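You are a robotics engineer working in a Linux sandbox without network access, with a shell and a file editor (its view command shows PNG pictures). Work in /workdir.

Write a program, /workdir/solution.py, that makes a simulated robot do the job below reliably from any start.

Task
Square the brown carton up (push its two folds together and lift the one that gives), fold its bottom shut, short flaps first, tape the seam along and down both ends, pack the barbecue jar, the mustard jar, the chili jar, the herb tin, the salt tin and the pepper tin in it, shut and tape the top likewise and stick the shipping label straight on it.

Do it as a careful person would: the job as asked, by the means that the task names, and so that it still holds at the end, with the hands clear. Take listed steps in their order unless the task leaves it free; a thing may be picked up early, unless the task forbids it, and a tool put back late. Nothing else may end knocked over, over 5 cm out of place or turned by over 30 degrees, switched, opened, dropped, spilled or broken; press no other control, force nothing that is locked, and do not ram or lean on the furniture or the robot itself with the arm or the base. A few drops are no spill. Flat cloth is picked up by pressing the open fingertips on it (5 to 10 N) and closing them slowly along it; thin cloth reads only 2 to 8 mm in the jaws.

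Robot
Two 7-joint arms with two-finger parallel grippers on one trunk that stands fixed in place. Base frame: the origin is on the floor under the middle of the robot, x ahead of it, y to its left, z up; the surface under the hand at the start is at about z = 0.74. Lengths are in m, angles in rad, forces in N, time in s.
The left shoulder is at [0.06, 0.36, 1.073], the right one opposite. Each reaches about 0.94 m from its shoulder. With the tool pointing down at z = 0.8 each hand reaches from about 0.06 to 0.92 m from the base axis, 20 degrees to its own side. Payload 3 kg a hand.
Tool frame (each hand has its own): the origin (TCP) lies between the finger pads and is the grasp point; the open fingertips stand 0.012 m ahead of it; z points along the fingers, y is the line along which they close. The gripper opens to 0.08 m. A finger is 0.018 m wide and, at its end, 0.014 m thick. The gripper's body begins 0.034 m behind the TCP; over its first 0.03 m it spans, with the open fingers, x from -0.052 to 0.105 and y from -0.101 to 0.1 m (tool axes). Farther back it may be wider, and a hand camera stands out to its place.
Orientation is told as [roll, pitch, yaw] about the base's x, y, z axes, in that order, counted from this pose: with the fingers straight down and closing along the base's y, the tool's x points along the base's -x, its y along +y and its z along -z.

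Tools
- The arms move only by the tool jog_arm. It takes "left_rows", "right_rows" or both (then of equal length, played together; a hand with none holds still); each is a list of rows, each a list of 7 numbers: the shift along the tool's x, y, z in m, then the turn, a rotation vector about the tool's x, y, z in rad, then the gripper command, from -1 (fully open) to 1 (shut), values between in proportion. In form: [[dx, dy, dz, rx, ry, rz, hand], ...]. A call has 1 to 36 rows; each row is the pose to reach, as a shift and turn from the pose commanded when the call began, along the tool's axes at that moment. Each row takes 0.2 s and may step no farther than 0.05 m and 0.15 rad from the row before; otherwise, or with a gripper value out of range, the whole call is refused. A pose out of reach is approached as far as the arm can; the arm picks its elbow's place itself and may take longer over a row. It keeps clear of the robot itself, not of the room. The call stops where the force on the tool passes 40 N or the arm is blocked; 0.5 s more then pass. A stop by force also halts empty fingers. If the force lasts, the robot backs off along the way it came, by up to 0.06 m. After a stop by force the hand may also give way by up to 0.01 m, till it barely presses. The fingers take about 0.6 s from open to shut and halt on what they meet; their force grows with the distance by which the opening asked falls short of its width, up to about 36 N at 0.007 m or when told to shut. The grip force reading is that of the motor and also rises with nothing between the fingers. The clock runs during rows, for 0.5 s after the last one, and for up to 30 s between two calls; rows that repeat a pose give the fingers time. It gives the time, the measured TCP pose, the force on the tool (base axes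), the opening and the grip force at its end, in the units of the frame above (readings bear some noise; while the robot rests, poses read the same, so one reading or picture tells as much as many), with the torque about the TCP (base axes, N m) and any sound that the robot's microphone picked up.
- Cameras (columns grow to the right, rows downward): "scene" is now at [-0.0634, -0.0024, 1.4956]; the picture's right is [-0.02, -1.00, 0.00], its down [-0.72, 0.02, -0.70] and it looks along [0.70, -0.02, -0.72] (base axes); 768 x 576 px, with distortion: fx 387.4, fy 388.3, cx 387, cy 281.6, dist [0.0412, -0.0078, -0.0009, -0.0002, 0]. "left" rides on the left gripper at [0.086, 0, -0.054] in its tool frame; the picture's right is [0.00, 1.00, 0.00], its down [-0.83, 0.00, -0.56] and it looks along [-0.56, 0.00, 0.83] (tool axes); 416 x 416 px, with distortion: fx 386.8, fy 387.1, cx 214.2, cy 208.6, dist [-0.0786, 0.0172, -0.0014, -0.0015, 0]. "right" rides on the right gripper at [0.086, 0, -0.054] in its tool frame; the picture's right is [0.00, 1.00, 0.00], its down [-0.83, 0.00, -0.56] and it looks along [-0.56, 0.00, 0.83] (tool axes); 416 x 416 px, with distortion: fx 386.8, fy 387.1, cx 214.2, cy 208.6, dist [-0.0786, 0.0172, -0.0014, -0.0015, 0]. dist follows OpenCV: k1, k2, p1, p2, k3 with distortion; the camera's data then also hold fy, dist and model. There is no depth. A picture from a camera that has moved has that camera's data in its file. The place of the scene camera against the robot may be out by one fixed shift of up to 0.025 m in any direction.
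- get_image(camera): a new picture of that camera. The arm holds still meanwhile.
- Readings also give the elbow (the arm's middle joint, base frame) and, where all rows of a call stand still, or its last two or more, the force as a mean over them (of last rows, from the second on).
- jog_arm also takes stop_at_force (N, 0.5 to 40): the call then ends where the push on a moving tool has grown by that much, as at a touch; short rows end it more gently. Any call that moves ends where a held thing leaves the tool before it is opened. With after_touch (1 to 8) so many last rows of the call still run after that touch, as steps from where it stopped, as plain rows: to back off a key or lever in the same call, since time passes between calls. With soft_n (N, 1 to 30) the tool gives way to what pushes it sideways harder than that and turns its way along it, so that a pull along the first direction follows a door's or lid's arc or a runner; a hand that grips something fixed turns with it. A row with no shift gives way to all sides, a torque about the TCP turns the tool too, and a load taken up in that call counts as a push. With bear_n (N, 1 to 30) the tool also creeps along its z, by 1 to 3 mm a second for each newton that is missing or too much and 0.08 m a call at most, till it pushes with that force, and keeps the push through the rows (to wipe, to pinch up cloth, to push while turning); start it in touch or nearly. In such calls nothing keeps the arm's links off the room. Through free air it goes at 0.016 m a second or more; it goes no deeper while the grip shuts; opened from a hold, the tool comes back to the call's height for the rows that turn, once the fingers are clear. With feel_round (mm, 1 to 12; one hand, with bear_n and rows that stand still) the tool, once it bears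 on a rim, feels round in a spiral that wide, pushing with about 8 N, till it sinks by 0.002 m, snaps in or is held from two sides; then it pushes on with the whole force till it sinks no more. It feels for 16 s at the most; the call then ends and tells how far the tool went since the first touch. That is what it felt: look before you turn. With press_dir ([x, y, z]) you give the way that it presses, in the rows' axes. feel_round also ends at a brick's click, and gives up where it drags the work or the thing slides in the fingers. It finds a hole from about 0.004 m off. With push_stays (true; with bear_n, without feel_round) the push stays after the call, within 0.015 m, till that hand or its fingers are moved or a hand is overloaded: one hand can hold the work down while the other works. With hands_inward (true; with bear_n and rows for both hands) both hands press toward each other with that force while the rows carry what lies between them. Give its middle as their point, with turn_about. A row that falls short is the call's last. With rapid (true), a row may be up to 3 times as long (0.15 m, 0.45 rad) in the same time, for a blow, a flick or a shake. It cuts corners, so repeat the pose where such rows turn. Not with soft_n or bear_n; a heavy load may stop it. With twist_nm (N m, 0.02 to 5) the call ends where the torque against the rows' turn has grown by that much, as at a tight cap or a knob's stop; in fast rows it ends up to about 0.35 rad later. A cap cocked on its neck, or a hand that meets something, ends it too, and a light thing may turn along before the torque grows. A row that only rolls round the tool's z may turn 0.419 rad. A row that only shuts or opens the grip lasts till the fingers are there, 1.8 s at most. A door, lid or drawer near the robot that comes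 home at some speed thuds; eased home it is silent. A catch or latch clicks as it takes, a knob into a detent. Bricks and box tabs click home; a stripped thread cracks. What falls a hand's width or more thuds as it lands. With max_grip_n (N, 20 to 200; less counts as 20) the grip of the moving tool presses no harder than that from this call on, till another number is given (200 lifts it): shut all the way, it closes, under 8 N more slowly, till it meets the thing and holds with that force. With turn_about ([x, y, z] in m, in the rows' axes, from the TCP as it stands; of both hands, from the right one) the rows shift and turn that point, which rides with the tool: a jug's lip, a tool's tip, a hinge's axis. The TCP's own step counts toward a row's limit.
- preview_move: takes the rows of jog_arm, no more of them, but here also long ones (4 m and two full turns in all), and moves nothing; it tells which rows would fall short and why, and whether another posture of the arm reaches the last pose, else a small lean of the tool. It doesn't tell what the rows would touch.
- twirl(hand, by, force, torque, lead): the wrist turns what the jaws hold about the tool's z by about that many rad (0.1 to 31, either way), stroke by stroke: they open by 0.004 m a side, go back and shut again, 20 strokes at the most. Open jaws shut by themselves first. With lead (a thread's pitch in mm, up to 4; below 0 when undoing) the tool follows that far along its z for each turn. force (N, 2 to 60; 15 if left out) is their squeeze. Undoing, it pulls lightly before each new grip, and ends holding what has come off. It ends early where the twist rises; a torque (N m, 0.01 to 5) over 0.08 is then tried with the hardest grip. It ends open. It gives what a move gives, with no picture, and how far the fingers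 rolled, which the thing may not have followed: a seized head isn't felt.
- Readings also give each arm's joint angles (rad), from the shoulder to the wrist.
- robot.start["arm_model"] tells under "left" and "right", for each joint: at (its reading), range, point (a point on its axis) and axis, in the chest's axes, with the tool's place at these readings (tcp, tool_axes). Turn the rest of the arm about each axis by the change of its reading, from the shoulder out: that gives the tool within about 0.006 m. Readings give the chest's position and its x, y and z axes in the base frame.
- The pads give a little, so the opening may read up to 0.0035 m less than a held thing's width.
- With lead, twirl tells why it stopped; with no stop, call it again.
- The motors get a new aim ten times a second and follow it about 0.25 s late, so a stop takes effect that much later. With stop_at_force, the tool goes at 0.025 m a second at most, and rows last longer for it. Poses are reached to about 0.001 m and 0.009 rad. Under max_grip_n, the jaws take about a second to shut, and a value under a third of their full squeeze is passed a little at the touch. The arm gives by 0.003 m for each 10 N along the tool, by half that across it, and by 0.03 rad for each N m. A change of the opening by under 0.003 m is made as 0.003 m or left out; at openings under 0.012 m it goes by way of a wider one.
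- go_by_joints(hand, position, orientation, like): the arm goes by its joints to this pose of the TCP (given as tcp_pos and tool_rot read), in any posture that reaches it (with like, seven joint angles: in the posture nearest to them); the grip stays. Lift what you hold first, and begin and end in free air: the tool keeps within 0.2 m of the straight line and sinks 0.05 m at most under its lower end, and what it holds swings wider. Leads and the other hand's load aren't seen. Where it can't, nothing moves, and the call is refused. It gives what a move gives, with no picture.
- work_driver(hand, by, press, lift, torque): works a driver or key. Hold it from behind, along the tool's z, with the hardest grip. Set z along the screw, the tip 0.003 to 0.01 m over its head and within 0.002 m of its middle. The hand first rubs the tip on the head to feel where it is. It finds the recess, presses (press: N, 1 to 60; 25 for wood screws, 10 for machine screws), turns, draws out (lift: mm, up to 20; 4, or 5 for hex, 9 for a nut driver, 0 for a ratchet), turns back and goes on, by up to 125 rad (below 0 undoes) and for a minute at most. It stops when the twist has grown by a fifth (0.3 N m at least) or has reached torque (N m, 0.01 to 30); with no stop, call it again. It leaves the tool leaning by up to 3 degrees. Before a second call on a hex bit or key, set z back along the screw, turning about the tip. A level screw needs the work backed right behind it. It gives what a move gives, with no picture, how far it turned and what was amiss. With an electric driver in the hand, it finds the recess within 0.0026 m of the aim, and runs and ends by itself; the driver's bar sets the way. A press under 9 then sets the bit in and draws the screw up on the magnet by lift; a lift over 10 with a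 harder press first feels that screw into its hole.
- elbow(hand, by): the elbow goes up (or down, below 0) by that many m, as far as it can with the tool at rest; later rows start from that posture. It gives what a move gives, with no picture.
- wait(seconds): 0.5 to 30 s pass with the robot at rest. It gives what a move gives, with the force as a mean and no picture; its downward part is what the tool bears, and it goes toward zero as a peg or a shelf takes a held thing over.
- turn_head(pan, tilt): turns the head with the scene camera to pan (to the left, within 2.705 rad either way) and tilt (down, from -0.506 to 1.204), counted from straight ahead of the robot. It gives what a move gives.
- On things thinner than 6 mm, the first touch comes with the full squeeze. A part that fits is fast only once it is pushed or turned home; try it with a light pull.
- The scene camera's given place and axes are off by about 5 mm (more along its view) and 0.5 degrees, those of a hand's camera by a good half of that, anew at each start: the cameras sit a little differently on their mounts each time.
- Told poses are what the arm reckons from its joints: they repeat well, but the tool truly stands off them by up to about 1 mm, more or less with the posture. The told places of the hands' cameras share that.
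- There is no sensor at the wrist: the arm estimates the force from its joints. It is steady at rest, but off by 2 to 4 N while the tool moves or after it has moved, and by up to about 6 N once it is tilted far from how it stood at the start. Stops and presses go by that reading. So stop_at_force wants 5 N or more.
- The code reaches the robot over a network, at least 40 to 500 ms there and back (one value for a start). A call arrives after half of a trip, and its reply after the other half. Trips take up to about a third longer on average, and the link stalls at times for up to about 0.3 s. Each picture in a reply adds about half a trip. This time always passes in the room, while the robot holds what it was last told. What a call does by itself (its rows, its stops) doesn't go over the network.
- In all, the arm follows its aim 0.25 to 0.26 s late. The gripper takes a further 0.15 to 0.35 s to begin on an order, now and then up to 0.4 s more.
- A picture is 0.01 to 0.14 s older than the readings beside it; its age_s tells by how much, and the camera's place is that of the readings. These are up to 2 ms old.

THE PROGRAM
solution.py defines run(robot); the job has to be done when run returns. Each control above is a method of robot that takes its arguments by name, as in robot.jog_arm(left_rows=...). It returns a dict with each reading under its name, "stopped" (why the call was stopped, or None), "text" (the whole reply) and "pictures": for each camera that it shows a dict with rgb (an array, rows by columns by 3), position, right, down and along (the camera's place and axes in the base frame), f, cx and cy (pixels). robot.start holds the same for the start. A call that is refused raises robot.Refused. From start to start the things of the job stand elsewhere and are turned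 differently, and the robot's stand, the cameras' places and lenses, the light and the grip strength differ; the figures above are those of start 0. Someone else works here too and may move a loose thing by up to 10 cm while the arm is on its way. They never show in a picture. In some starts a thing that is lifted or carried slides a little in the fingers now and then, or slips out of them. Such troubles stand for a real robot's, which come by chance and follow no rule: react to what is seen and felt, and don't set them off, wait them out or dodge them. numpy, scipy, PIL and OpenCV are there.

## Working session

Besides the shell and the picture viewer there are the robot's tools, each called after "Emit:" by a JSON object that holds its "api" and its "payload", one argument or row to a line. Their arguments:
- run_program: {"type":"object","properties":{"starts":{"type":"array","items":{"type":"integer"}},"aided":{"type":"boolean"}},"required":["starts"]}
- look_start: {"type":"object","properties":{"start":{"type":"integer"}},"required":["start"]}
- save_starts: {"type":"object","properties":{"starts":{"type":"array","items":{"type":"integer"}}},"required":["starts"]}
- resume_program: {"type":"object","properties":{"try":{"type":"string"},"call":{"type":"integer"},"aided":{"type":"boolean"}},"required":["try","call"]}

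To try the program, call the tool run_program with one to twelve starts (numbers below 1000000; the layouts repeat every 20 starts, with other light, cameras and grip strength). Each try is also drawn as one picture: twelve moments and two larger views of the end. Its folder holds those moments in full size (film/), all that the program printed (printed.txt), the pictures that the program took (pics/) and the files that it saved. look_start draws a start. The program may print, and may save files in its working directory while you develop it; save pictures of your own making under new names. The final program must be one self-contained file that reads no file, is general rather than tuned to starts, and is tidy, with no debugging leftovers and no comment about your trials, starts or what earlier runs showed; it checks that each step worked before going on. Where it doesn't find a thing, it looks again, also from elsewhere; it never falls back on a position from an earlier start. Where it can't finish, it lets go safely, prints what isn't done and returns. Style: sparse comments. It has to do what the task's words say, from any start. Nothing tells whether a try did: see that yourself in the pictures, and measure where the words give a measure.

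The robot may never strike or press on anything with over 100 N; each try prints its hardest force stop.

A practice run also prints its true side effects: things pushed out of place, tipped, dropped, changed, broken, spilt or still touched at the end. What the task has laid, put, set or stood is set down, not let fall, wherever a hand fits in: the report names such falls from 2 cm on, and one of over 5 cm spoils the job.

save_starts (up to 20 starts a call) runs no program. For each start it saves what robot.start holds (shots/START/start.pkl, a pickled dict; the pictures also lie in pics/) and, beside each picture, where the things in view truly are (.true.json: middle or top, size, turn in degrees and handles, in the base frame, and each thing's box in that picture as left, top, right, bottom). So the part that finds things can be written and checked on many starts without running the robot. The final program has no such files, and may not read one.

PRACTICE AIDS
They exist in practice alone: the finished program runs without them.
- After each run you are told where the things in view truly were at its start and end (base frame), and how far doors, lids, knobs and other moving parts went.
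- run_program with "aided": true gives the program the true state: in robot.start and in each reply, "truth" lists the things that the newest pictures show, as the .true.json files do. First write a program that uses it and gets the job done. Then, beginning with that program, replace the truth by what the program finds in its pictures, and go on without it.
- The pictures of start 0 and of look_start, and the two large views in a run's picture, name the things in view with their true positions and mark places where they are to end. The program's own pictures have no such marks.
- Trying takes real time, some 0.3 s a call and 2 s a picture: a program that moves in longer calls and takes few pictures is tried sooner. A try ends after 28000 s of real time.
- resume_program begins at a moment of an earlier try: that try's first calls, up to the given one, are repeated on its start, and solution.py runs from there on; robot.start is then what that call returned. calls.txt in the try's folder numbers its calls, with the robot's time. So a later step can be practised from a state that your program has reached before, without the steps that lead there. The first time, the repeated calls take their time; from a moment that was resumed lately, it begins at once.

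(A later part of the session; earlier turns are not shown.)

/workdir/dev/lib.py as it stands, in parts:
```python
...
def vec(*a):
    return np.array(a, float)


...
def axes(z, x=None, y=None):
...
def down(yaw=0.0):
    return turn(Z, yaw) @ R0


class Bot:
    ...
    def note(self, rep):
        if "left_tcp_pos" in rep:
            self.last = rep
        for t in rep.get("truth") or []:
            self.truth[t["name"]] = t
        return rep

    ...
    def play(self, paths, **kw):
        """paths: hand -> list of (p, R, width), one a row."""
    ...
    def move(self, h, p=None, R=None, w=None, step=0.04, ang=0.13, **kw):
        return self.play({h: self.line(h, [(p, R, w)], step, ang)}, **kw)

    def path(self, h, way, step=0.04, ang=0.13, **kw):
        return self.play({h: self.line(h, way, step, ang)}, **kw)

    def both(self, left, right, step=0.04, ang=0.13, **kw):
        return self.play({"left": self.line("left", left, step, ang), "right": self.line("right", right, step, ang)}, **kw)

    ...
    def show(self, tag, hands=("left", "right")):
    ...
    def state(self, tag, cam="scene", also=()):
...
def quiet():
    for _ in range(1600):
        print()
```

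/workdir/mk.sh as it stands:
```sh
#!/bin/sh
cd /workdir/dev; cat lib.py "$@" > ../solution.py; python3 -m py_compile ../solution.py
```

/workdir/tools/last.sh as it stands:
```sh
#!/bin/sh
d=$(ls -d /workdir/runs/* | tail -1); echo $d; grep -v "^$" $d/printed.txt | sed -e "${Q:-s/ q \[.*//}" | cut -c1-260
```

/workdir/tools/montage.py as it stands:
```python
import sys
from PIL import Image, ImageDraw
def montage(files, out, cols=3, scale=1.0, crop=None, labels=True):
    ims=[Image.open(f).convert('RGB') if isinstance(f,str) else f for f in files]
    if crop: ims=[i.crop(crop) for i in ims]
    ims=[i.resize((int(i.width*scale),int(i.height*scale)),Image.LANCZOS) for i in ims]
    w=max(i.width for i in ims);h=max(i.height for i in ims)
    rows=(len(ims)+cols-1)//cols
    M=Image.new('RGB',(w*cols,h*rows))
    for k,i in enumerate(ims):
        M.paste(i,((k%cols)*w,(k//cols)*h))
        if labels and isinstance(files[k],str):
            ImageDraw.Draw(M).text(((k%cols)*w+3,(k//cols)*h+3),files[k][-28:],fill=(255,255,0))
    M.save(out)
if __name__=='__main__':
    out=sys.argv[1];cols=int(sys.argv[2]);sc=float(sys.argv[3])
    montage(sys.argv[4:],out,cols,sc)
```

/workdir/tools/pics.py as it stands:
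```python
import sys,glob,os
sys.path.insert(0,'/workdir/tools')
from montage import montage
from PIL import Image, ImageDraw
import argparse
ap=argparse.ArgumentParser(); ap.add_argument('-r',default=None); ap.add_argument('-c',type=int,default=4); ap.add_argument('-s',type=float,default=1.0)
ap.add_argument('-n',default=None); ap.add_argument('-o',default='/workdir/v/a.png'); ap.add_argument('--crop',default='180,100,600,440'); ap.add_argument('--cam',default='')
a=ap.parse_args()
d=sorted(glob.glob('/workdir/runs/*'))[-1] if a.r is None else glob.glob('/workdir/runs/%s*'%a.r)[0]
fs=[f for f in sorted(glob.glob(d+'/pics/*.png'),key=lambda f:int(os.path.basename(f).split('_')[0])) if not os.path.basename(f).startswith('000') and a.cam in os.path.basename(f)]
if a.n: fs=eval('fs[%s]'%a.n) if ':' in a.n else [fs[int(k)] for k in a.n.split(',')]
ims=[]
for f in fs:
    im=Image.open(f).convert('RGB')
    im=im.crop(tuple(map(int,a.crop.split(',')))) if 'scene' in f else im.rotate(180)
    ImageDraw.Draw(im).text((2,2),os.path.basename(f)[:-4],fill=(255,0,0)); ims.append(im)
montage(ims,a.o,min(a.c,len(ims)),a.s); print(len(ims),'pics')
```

View /workdir/v/a.png

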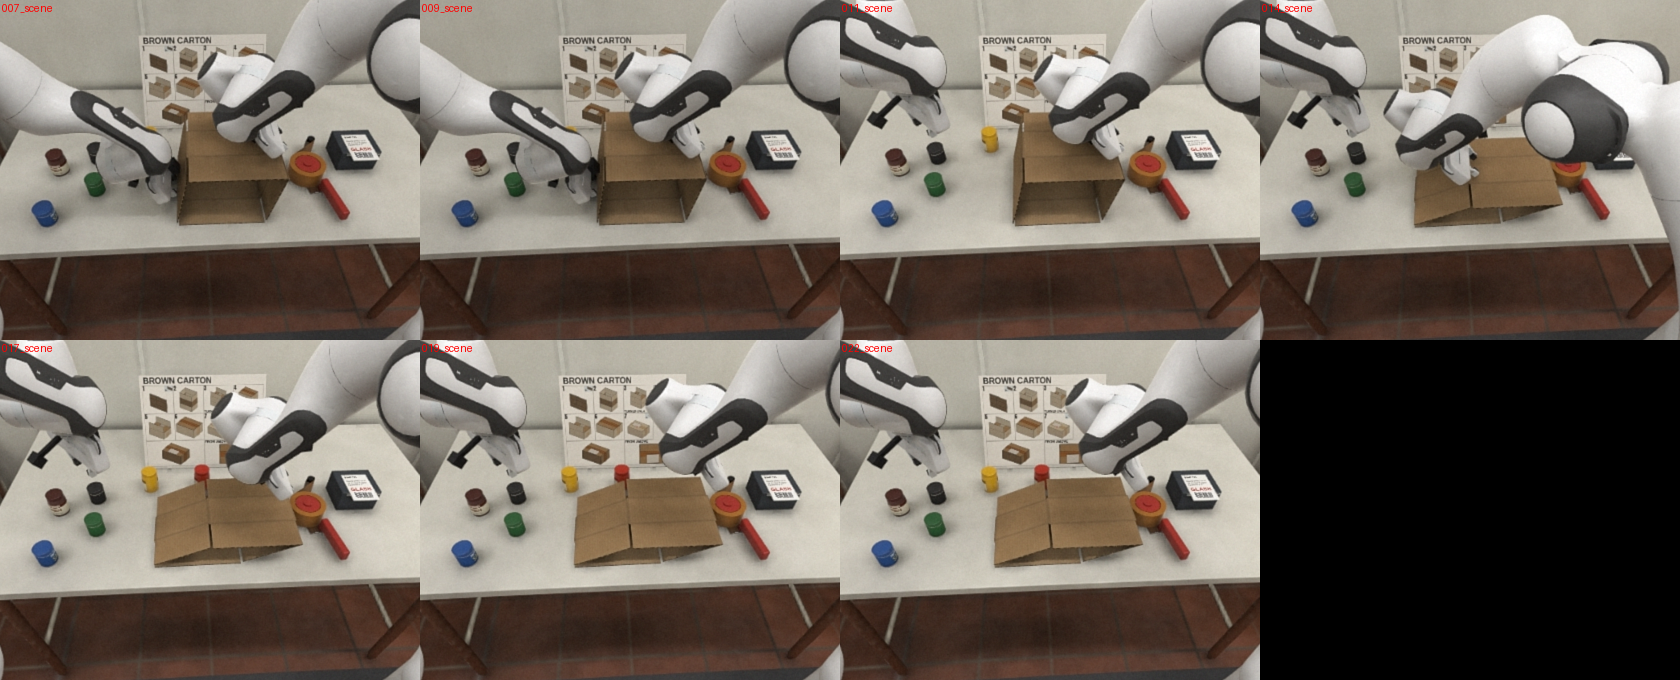

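```bash
cd /workdir; cat > dev/sq.py <<'E'
TABLE = 0.74
def tipped(u, lean, side):
    """side -1: left fold. lean > 0: hand leans outward. Returns R and the TCP's offset from the inner tip edge."""
    z = -Z * np.cos(lean) - side * u * np.sin(lean)
    R = axes(z, x=side * u)
    return R, -R[:, 2] * 0.011 + R[:, 0] * 0.009


def square_poses(L, u, deg, press=0.0):
    th = np.radians(deg)
    wall, out = u * np.cos(th) + Z * np.sin(th), u * np.sin(th) - Z * np.cos(th)
    give = np.interp(deg, [2, 6, 12, 25, 40, 80], [0.015, 0.015, 0.008, 0.004, 0.002, 0.0])
    lean = np.radians(np.interp(deg, [42, 72], [0, 27]))
    R, o = tipped(u, lean, -1)
    A = L + u * np.interp(deg, [2, 70], [0, 0.11]) + Z * 0.0037
    left = A + Z * (0.02 * np.sin(lean) - 0.0017) + o
    reach = max((left + R @ vec(*q) - A) @ out + 0.0037 for q in ((-0.009, 0, 0.011), (-0.052, 0, -0.045)))
    left = left + u * (give + min(-reach / np.sin(th), 0.0 if deg < 42 else 1) * (deg > 20) * min(1, 1) if deg >= 42 else give - 0.0037 * np.sin(th))if False else left + u * (give + (-reach / np.sin(th) if deg > 50 else -0.0037 * np.sin(th)))
    lam = np.radians(np.interp(deg, [20, 95], [8.6, 49]))
    R2, o2 = tipped(u, -lam, 1)
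    n, up = u * np.cos(lam) + Z * np.sin(lam), -u * np.sin(lam) + Z * np.cos(lam)
    off = 0.0037 * max(np.sin(lam), np.sin(th - lam)) + 0.007 * max(0, np.sin(th - lam - np.pi / 2))
    right = A + u * (0.24 - give) + wall * (0.17 - press) + n * off - up * 0.006 + o2
    return (left, R, 0.05), (right, R2, 0.05)


def open_up(b, L, u):
    l, r = square_poses(L, u, 2)
    pl, pr = l[0] - u * 0.023, r[0] + u * 0.023
    b.both([(pl + Z * 0.1, l[1], 0.05), (pl + Z * 0.02,)], [(pr + Z * 0.1, r[1], 0.05), (pr + Z * 0.02,)])
    b.both([(pl,)], [(pr,)], step=0.01)
    b.both([l], [r], step=0.003); b.show("squeeze")
    P = [square_poses(L, u, d) for d in list(np.arange(3.5, 14, 1.5)) + list(np.arange(16, 106.1, 3))]
    b.play({"left": [p[0] for p in P], "right": [p[1] for p in P]}); b.show("106"); b.state("106")
    b.path("right", [square_poses(L, u, 107, 0.005)[1]], step=0.002); b.show("press"); b.state("press")
    b.path("left", [(b.p["left"] - u * 0.04 + Z * 0.01,), (b.p["left"] - u * 0.1 + Z * 0.1,), (b.p["left"] - u * 0.25 + Z * 0.22, down(-0.8))]); b.show("left off"); b.state("left off")

E
python3 - <<'E'
import re
s=open('/workdir/dev/sq.py').read()
a=s.index("    left = left + u * (give + min("); e=s.index("\n",a)
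s=s[:a]+"    left = left + u * (give + (-reach / np.sin(th) if deg > 50 else -0.0037 * np.sin(th)))"+s[e:]
open('/workdir/dev/sq.py','w').write(s)
E
cat > dev/e4.py <<'E'
def run(robot):
    b = Bot(robot)
    ins = b.truth["brown carton inside"]; a = np.radians(ins["yaw"])
    u = vec(np.cos(a), np.sin(a), 0); v = np.cross(Z, u)
    L = vec(*ins["top"][:2], 0.74) + 0.045 * v - 0.12 * u
    open_up(b, L, u)
    prev = 107
    for top in (135, 150):
        b.play({"right": [square_poses(L, u, d, 0.004)[1] for d in np.arange(prev + 3, top + 0.1, 3)]}); b.show("top", ["right"]); b.state("top")
        prev = top
    b.play({"right": [square_poses(L, u, d, 0.002)[1] for d in np.arange(top, 60, -3)]}); b.show("back", ["right"]); b.state("back")
    b.move("right", b.p["right"] + u * 0.03 + Z * 0.03, step=0.01); b.state("free")
    b.note(robot.wait(seconds=20)); b.state("waited")
    quiet()
E
./mk.sh sq.py e4.py
```

```text
(no output)
```

Emit:
{"api": "run_program", "payload": {
  "starts": [4],
  "aided": true
}}

```text
start 4: the program ran to its end; ended at 49 s after 20 calls; force stops 2, the hardest at 50 N; side effects: mo carton right is still touched; picture: runs/012_start4/film.png
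truly, at the start (base frame, m): brown carton middle [0.585, 0.035, 0.742], turned -90.0 degrees; barbecue jar middle [0.671, 0.405, 0.777], turned -100.0 degrees; brown carton inside top [0.54, 0.035, 0.828], turned -90.0 degrees; mustard jar middle [0.768, 0.135, 0.777], turned 111.0 degrees; chili jar middle [0.772, -0.035, 0.777], turned 102.0 degrees; herb tin middle [0.582, 0.281, 0.769], turned 166.0 degrees; salt tin middle [0.483, 0.392, 0.769], turned 5.0 degrees; pepper tin middle [0.716, 0.299, 0.769], turned 125.0 degrees; shipping label middle [0.66, -0.51, 0.815], turned -90.0 degrees; brown carton back wall middle [0.585, -0.135, 0.752], turned to 178.0 degrees (shut 90.0, open 0.0); brown carton back bottom flap middle [0.491, -0.135, 0.752], turned to 0.0 degrees (shut 90.0, open 0.0); brown carton back top flap middle [0.679, -0.135, 0.752], turned to 0.0 degrees (shut 90.0, open 0.0); brown carton right bottom flap middle [0.495, -0.17, 0.745], turned to -0.0 degrees (shut 90.0, open 0.0); red tape gun middle [0.584, -0.361, 0.769], turned 10.0 degrees; brown carton left wall middle [0.585, 0.07, 0.749], turned to 2.0 degrees (shut 90.0, open 0.0); brown carton front bottom flap middle [0.491, 0.035, 0.742], turned to 0.0 degrees (shut 90.0, open 0.0)
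truly, at the end (base frame, m): brown carton middle [0.589, -0.061, 0.742], turned -90.0 degrees; barbecue jar middle [0.671, 0.405, 0.777], turned -100.0 degrees; mustard jar middle [0.768, 0.135, 0.777], turned 111.0 degrees; chili jar middle [0.772, -0.035, 0.777], turned 102.0 degrees; herb tin middle [0.582, 0.305, 0.769], turned 169.0 degrees; salt tin middle [0.483, 0.392, 0.769], turned 5.0 degrees; pepper tin middle [0.716, 0.299, 0.769], turned 125.0 degrees; shipping label middle [0.66, -0.51, 0.815], turned -90.0 degrees; brown carton right wall middle [0.589, -0.139, 0.818], turned to 120.5 degrees (shut 90.0, open 0.0); brown carton back wall middle [0.589, 0.025, 0.892], turned to 59.5 degrees (shut 90.0, open 0.0); brown carton right top flap middle [0.679, -0.14, 0.818], turned to 0.0 degrees (shut 90.0, open 0.0); brown carton right bottom flap middle [0.499, -0.139, 0.818], turned to 0.0 degrees (shut 90.0, open 0.0); brown carton back top flap middle [0.683, 0.025, 0.892], turned to 0.0 degrees (shut 90.0, open 0.0); brown carton back bottom flap middle [0.496, 0.025, 0.892], turned to 0.0 degrees (shut 90.0, open 0.0); brown carton front top flap middle [0.683, -0.061, 0.742], turned to 0.2 degrees (shut 90.0, open 0.0); brown carton front bottom flap middle [0.496, -0.061, 0.742], turned to 0.1 degrees (shut 90.0, open 0.0)
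truly, parts that move: brown carton back wall turns from 90 (shut) to 0 (open) degrees: 178 at the start, 45 to 178 on the way, 59.5 at the end; brown carton back bottom flap turns from 90 (shut) to 0 (open) degrees: 0 at the start, 0 to 0 on the way, 0 at the end; brown carton back top flap turns from 90 (shut) to 0 (open) degrees: 0 at the start, 0 to 0 on the way, 0 at the end; brown carton right bottom flap turns from 90 (shut) to 0 (open) degrees: -0 at the start, -0 to -0 on the way, 0 at the end; brown carton left wall turns from 90 (shut) to 0 (open) degrees: 2 at the start, 2 to 106.2 on the way, 106.2 at the end; brown carton front bottom flap turns from 90 (shut) to 0 (open) degrees: 0 at the start, 0 to 0.1 on the way, 0.1 at the end; brown carton left top flap turns from 90 (shut) to 0 (open) degrees: 0 at the start, 0 to 0 on the way, 0 at the end; brown carton left bottom flap turns from 90 (shut) to 0 (open) degrees: 0 at the start, 0 to 0 on the way, 0 at the end
ed pose is now the measured one
   r [ 0.592 -0.068  0.874] e [0 0 0] r0.00 F [-3.4 -2.5  7.2] T [0.32, -0.09, 0.15] w 0.0501 gf 0.2 q [ 0.6  0.7  0.1  1.5 -0.6  1.5 -0.6]
   > stops so far: 2, the hardest at 50 N
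   > stopped in row 2 (right hand): the force on the tool passed its limit at 42 N (the readings are from after the stop); the commanded pose is now the measured one
## back n=17 t=26.2 backW=45; bbf=0; brown carton [0.59, -0.061, 0.742] y-90.0 t0; btf=0; ftf=0.2; inside [0.545, -0.061, 0.828] y-90.0 tNone; rbf=-0; rightW=135; rtf=-0
## free n=19 t=27.9 backW=59.6; bbf=0; brown carton [0.589, -0.061, 0.742] y-90.0 t0; btf=0; ftf=0.2; inside [0.545, -0.061, 0.828] y-90.0 tNone; rbf=-0; rightW=120.4; rtf=-0
## waited n=21 t=48.6 backW=59.5; bbf=0; brown carton [0.589, -0.061, 0.742] y-90.0 t0; btf=0; ftf=0.2; inside [0.545, -0.061, 0.828] y-90.0 tNone; rbf=0; rightW=120.5; rtf=0
```

```bash
cd /workdir; tools/last.sh | cut -c1-170; python3 tools/pics.py -c 4 -s 1
```

```text
/workdir/runs/012_start4
== squeeze t=7.0 stopped: None
   l [0.586 0.164 0.752] e [ 1 14 -1] r0.01 F [ 0.  29.3  4.7] T [0.12, 0.08, -0.34] w 0.0501 gf 0.1
   r [ 0.586 -0.262  0.756] e [  1 -14   0] r0.01 F [ -1.2 -30.6   4.6] T [-0.32, -0.08, 0.31] w 0.0498 gf 0.1
== 106 t=15.8 stopped: None
   l [0.585 0.097 0.757] e [0 1 0] r0.00 F [-0.2  0.9 -1.3] T [-0.27, -0.1, 0.17] w 0.0501 gf 0.0
   r [ 0.586 -0.152  0.922] e [0 1 2] r0.00 F [-3.7 -3.2  8.2] T [0.14, -0.2, 0.24] w 0.0501 gf 0.0
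## 106 n=7 t=15.8 backW=75.8; brown carton [0.584, -0.07, 0.742] y-90.0 t0; btf=0; inside [0.54, -0.07, 0.829] y-90.0 tNone; lbf=0; leftW=104.2; ltf=0; rbf=-0; rightW=104
== press t=17.1 stopped: None
   l [0.585 0.098 0.757] e [0 2 0] r0.01 F [ 0.   3.3 -1.6] T [-0.43, -0.13, 0.18] w 0.0501 gf 0.0
   r [ 0.586 -0.148  0.92 ] e [1 3 6] r0.01 F [-3.5 -2.5 16.2] T [0.36, -0.09, 0.26] w 0.0501 gf 0.5
## press n=9 t=17.1 backW=74.2; bbf=0; brown carton [0.585, -0.071, 0.743] y-90.0 t0; btf=0; inside [0.54, -0.072, 0.829] y-90.0 tNone; lbf=0; leftW=105.8; ltf=0; rbf=-0
== left off t=21.1 stopped: None
   l [0.585 0.347 0.977] e [0 0 0] r0.00 F [-1.  -1.3 -1.2] T [0.01, -0.3, 0.03] w 0.0501 gf 0.0
   r [ 0.586 -0.148  0.918] e [1 3 4] r0.02 F [ 0.4 -0.5 10.8] T [0.37, 0.15, 0.03] w 0.0498 gf 0.2
## left off n=11 t=21.1 backW=73.8; bbf=0; brown carton [0.584, -0.071, 0.742] y-90.0 t0; btf=0; fbf=0.1; ftf=0.2; inside [0.54, -0.071, 0.828] y-90.0 tNone; rbf=-0; righ
== top t=23.6 stopped: None
   r [ 0.585 -0.083  0.876] e [0 1 0] r0.01 F [-1.  -0.5  4.8] T [0.34, -0.16, 0.25] w 0.0501 gf 0.0
## top n=13 t=23.6 backW=45.1; bbf=0; brown carton [0.584, -0.078, 0.742] y-90.0 t0; btf=0; ftf=0.2; inside [0.54, -0.078, 0.828] y-90.0 tNone; rbf=-0; rightW=134.9; rtf=
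== top t=25.1 stopped: stopped in row 4 (right hand): the force on the tool passed its limit at 50 N (the readings are from after the stop); the commanded pose is now the
   r [ 0.59  -0.073  0.875] e [0 0 0] r0.00 F [-0.1 -1.4  7. ] T [0.17, -0.11, 0.0] w 0.0501 gf 0.1
   > stops so far: 1, the hardest at 50 N
   > stopped in row 4 (right hand): the force on the tool passed its limit at 50 N (the readings are from after the stop); the commanded pose is now the measured one
## top n=15 t=25.1 backW=45; bbf=0; brown carton [0.588, -0.066, 0.742] y-90.0 t0; btf=0; ftf=0.2; inside [0.544, -0.066, 0.828] y-90.0 tNone; rbf=-0; rightW=135; rtf=-0
== back t=26.2 stopped: stopped in row 2 (right hand): the force on the tool passed its limit at 42 N (the readings are from after the stop); the commanded pose is now th
   r [ 0.592 -0.068  0.874] e [0 0 0] r0.00 F [-3.4 -2.5  7.2] T [0.32, -0.09, 0.15] w 0.0501 gf 0.2
   > stops so far: 2, the hardest at 50 N
   > stopped in row 2 (right hand): the force on the tool passed its limit at 42 N (the readings are from after the stop); the commanded pose is now the measured one
## back n=17 t=26.2 backW=45; bbf=0; brown carton [0.59, -0.061, 0.742] y-90.0 t0; btf=0; ftf=0.2; inside [0.545, -0.061, 0.828] y-90.0 tNone; rbf=-0; rightW=135; rtf=-0
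## free n=19 t=27.9 backW=59.6; bbf=0; brown carton [0.589, -0.061, 0.742] y-90.0 t0; btf=0; ftf=0.2; inside [0.545, -0.061, 0.828] y-90.0 tNone; rbf=-0; rightW=120.4; rt
## waited n=21 t=48.6 backW=59.5; bbf=0; brown carton [0.589, -0.061, 0.742] y-90.0 t0; btf=0; ftf=0.2; inside [0.545, -0.061, 0.828] y-90.0 tNone; rbf=0; rightW=120.5; r
8 pics
```

View /workdir/v/a.png

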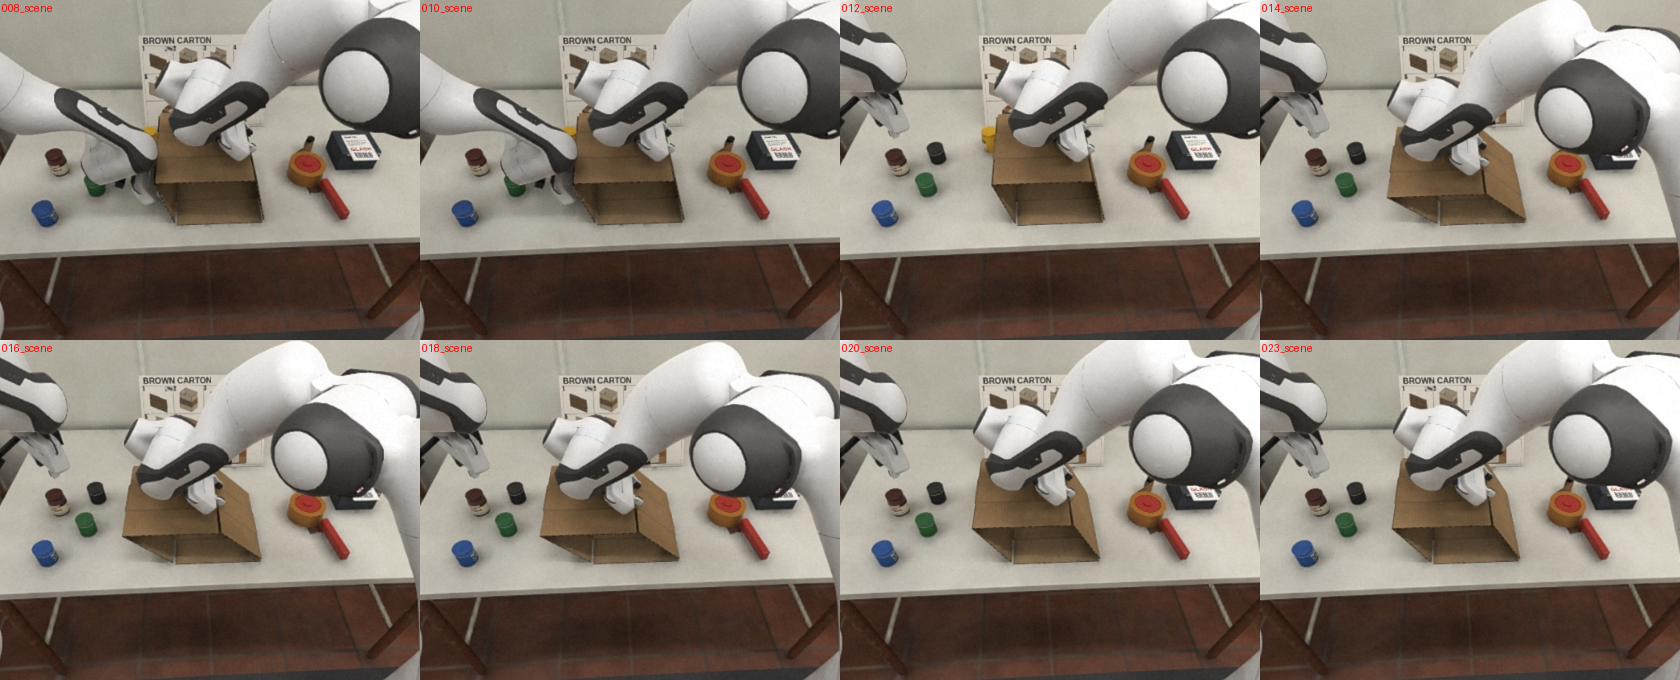

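```bash
cd /workdir
tail -12 runs/012_start4/calls.txt | tr '\n' ';'
cat > dev/e5.py <<'E'
def run(robot):
    b = Bot(robot)
    u = -Y; L = vec(0.585, 0.155, 0.74)
    def go(a, c, press):
        return b.play({"right": [square_poses(L, u, d, press)[1] for d in np.linspace(a, c, int(abs(c - a) / 3) + 2)[1:]]})
    go(135, 105, 0.001); b.state("105")
    for lo in (90, 75, 60, 45):
        go(lo + 15, lo, 0.0); b.show("back", ["right"]); b.state("back %d" % lo)
    b.move("right", b.p["right"] + u * 0.03 + Z * 0.06, step=0.01); b.state("free")
    b.note(robot.wait(seconds=20)); b.state("waited")
    quiet()
E
./mk.sh sq.py e5.py
```

```text
9 21.1 s jog_arm;10 21.1 s get_image;11 23.6 s jog_arm;12 23.7 s get_image;13 25.1 s jog_arm;14 25.1 s get_image;15 26.2 s jog_arm;16 26.2 s get_image;17 27.9 s jog_arm;18 28.0 s get_image;19 48.6 s wait;20 48.7 s get_image;
```

Emit:
{"api": "resume_program", "payload": {
  "try": "012_start4",
  "call": 12,
  "aided": true
}}

```text
start 4: the program ran to its end; ended at 57 s after 14 calls; force stops 0; side effects: none; picture: runs/013_start4/film.png
truly, at the start (base frame, m): brown carton middle [0.585, 0.035, 0.742], turned -90.0 degrees; barbecue jar middle [0.671, 0.405, 0.777], turned -100.0 degrees; brown carton inside top [0.54, 0.035, 0.828], turned -90.0 degrees; mustard jar middle [0.768, 0.135, 0.777], turned 111.0 degrees; chili jar middle [0.772, -0.035, 0.777], turned 102.0 degrees; herb tin middle [0.582, 0.281, 0.769], turned 166.0 degrees; salt tin middle [0.483, 0.392, 0.769], turned 5.0 degrees; pepper tin middle [0.716, 0.299, 0.769], turned 125.0 degrees; shipping label middle [0.66, -0.51, 0.815], turned -90.0 degrees; brown carton back wall middle [0.585, -0.135, 0.752], turned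 to 178.0 degrees (shut 90.0, open 0.0); brown carton back bottom flap middle [0.491, -0.135, 0.752], turned to 0.0 degrees (shut 90.0, open 0.0); brown carton back top flap middle [0.679, -0.135, 0.752], turned to 0.0 degrees (shut 90.0, open 0.0); brown carton right bottom flap middle [0.495, -0.17, 0.745], turned to -0.0 degrees (shut 90.0, open 0.0); red tape gun middle [0.584, -0.361, 0.769], turned 10.0 degrees; brown carton left wall middle [0.585, 0.07, 0.749], turned to 2.0 degrees (shut 90.0, open 0.0); brown carton front bottom flap middle [0.491, 0.035, 0.742], turned to 0.0 degrees (shut 90.0, open 0.0)
truly, at the end (base frame, m): brown carton middle [0.583, -0.058, 0.742], turned -89.0 degrees; barbecue jar middle [0.671, 0.405, 0.777], turned -100.0 degrees; mustard jar middle [0.768, 0.135, 0.777], turned 111.0 degrees; chili jar middle [0.772, -0.035, 0.777], turned 102.0 degrees; herb tin middle [0.582, 0.305, 0.769], turned 169.0 degrees; salt tin middle [0.483, 0.392, 0.769], turned 5.0 degrees; pepper tin middle [0.716, 0.299, 0.769], turned 125.0 degrees; shipping label middle [0.66, -0.51, 0.815], turned -90.0 degrees; brown carton right wall middle [0.585, -0.221, 0.817], turned to 61.1 degrees (shut 90.0, open 0.0); red tape gun middle [0.584, -0.361, 0.769], turned 10.0 degrees; brown carton right bottom flap middle [0.495, -0.222, 0.817], turned to -0.0 degrees (shut 90.0, open 0.0); brown carton right top flap middle [0.674, -0.22, 0.817], turned to -0.0 degrees (shut 90.0, open 0.0); brown carton back wall middle [0.584, -0.14, 0.894], turned to 118.9 degrees (shut 90.0, open 0.0); brown carton back bottom flap middle [0.49, -0.141, 0.894], turned to 0.0 degrees (shut 90.0, open 0.0); brown carton back top flap middle [0.677, -0.139, 0.894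], turned to 0.0 degrees (shut 90.0, open 0.0); label feeder middle [0.686, -0.51, 0.777], turned -90.0 degrees
truly, parts that move: brown carton back wall turns from 90 (shut) to 0 (open) degrees: 178 at the start, 45.1 to 178 on the way, 118.9 at the end; brown carton back bottom flap turns from 90 (shut) to 0 (open) degrees: 0 at the start, 0 to 0 on the way, 0 at the end; brown carton back top flap turns from 90 (shut) to 0 (open) degrees: 0 at the start, 0 to 0 on the way, 0 at the end; brown carton right bottom flap turns from 90 (shut) to 0 (open) degrees: -0 at the start, -0 to -0 on the way, -0 at the end; brown carton left wall turns from 90 (shut) to 0 (open) degrees: 2 at the start, 2 to 134.9 on the way, 134.9 at the end; brown carton front bottom flap turns from 90 (shut) to 0 (open) degrees: 0 at the start, 0 to 0.1 on the way, 0.1 at the end; brown carton left top flap turns from 90 (shut) to 0 (open) degrees: 0 at the start, 0 to 0 on the way, 0 at the end; brown carton left bottom flap turns from 90 (shut) to 0 (open) degrees: 0 at the start, 0 to 0 on the way, 0 at the end
6  0. ] T [0.0, 0.11, -0.08] w 0.0501 gf 0.1 q [ 0.3  0.3 -0.   2.1 -0.6  1.  -0.8]
## back 60 n=9 t=32.4 backW=107.6; bbf=0; brown carton [0.585, -0.078, 0.742] y-90.0 t0; btf=0; ftf=0.2; inside [0.54, -0.078, 0.828] y-90.0 tNone; rbf=-0; rightW=72.4
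== back t=34.4 stopped: None
   r [ 0.585 -0.281  0.874] e [0 0 1] r0.00 F [-0.6 -1.2  3.8] T [0.13, 0.01, -0.06] w 0.0501 gf 0.1 q [ 0.2  0.3 -0.   2.2 -0.5  0.8 -0.9]
## back 45 n=11 t=34.4 backW=118.8; bbf=0; brown carton [0.583, -0.058, 0.742] y-89.0 t0; btf=0; inside [0.538, -0.059, 0.828] y-89.0 tNone; rbf=-0; rightW=61.2
## free n=13 t=36.5 backW=118.9; bbf=0; brown carton [0.583, -0.058, 0.742] y-89.0 t0; btf=0; inside [0.538, -0.059, 0.828] y-89.0 tNone; rbf=-0; rightW=61.1
## waited n=15 t=57.2 backW=118.9; bbf=0; brown carton [0.583, -0.058, 0.742] y-89.0 t0; btf=0; inside [0.538, -0.059, 0.828] y-89.0 tNone; rbf=-0; rightW=61.1
```

```bash
cd /workdir; tools/last.sh | cut -c1-190
```

```text
/workdir/runs/013_start4
## 105 n=3 t=26.6 backW=73.7; bbf=0; brown carton [0.584, -0.078, 0.742] y-90.0 t0; btf=0; fbf=0.1; ftf=0.2; inside [0.54, -0.078, 0.828] y-90.0 tNone; rbf=-0; rightW=106.3
== back t=28.5 stopped: None
   r [ 0.585 -0.2    0.926] e [0 0 0] r0.01 F [-2.8  0.4  3.1] T [-0.03, -0.17, 0.09] w 0.0501 gf 0.1
## back 90 n=5 t=28.5 backW=89.6; bbf=0; brown carton [0.584, -0.078, 0.742] y-90.0 t0; btf=0; ftf=0.2; inside [0.54, -0.078, 0.828] y-90.0 tNone; rbf=-0; rightW=90.4
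== back t=30.5 stopped: None
   r [ 0.585 -0.245  0.919] e [0 0 0] r0.01 F [-0.9 -0.5  1.2] T [-0.12, 0.12, -0.08] w 0.0501 gf 0.0
## back 75 n=7 t=30.5 backW=104.3; bbf=0; brown carton [0.585, -0.078, 0.742] y-90.0 t0; btf=0; fbf=0.1; inside [0.54, -0.078, 0.828] y-90.0 tNone; rbf=-0; rightW=75.7
== back t=32.4 stopped: None
   r [ 0.585 -0.27   0.902] e [0 0 1] r0.01 F [-1.1 -1.6  0. ] T [0.0, 0.11, -0.08] w 0.0501 gf 0.1
## back 60 n=9 t=32.4 backW=107.6; bbf=0; brown carton [0.585, -0.078, 0.742] y-90.0 t0; btf=0; ftf=0.2; inside [0.54, -0.078, 0.828] y-90.0 tNone; rbf=-0; rightW=72.4
== back t=34.4 stopped: None
   r [ 0.585 -0.281  0.874] e [0 0 1] r0.00 F [-0.6 -1.2  3.8] T [0.13, 0.01, -0.06] w 0.0501 gf 0.1
## back 45 n=11 t=34.4 backW=118.8; bbf=0; brown carton [0.583, -0.058, 0.742] y-89.0 t0; btf=0; inside [0.538, -0.059, 0.828] y-89.0 tNone; rbf=-0; rightW=61.2
## free n=13 t=36.5 backW=118.9; bbf=0; brown carton [0.583, -0.058, 0.742] y-89.0 t0; btf=0; inside [0.538, -0.059, 0.828] y-89.0 tNone; rbf=-0; rightW=61.1
## waited n=15 t=57.2 backW=118.9; bbf=0; brown carton [0.583, -0.058, 0.742] y-89.0 t0; btf=0; inside [0.538, -0.059, 0.828] y-89.0 tNone; rbf=-0; rightW=61.1
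```

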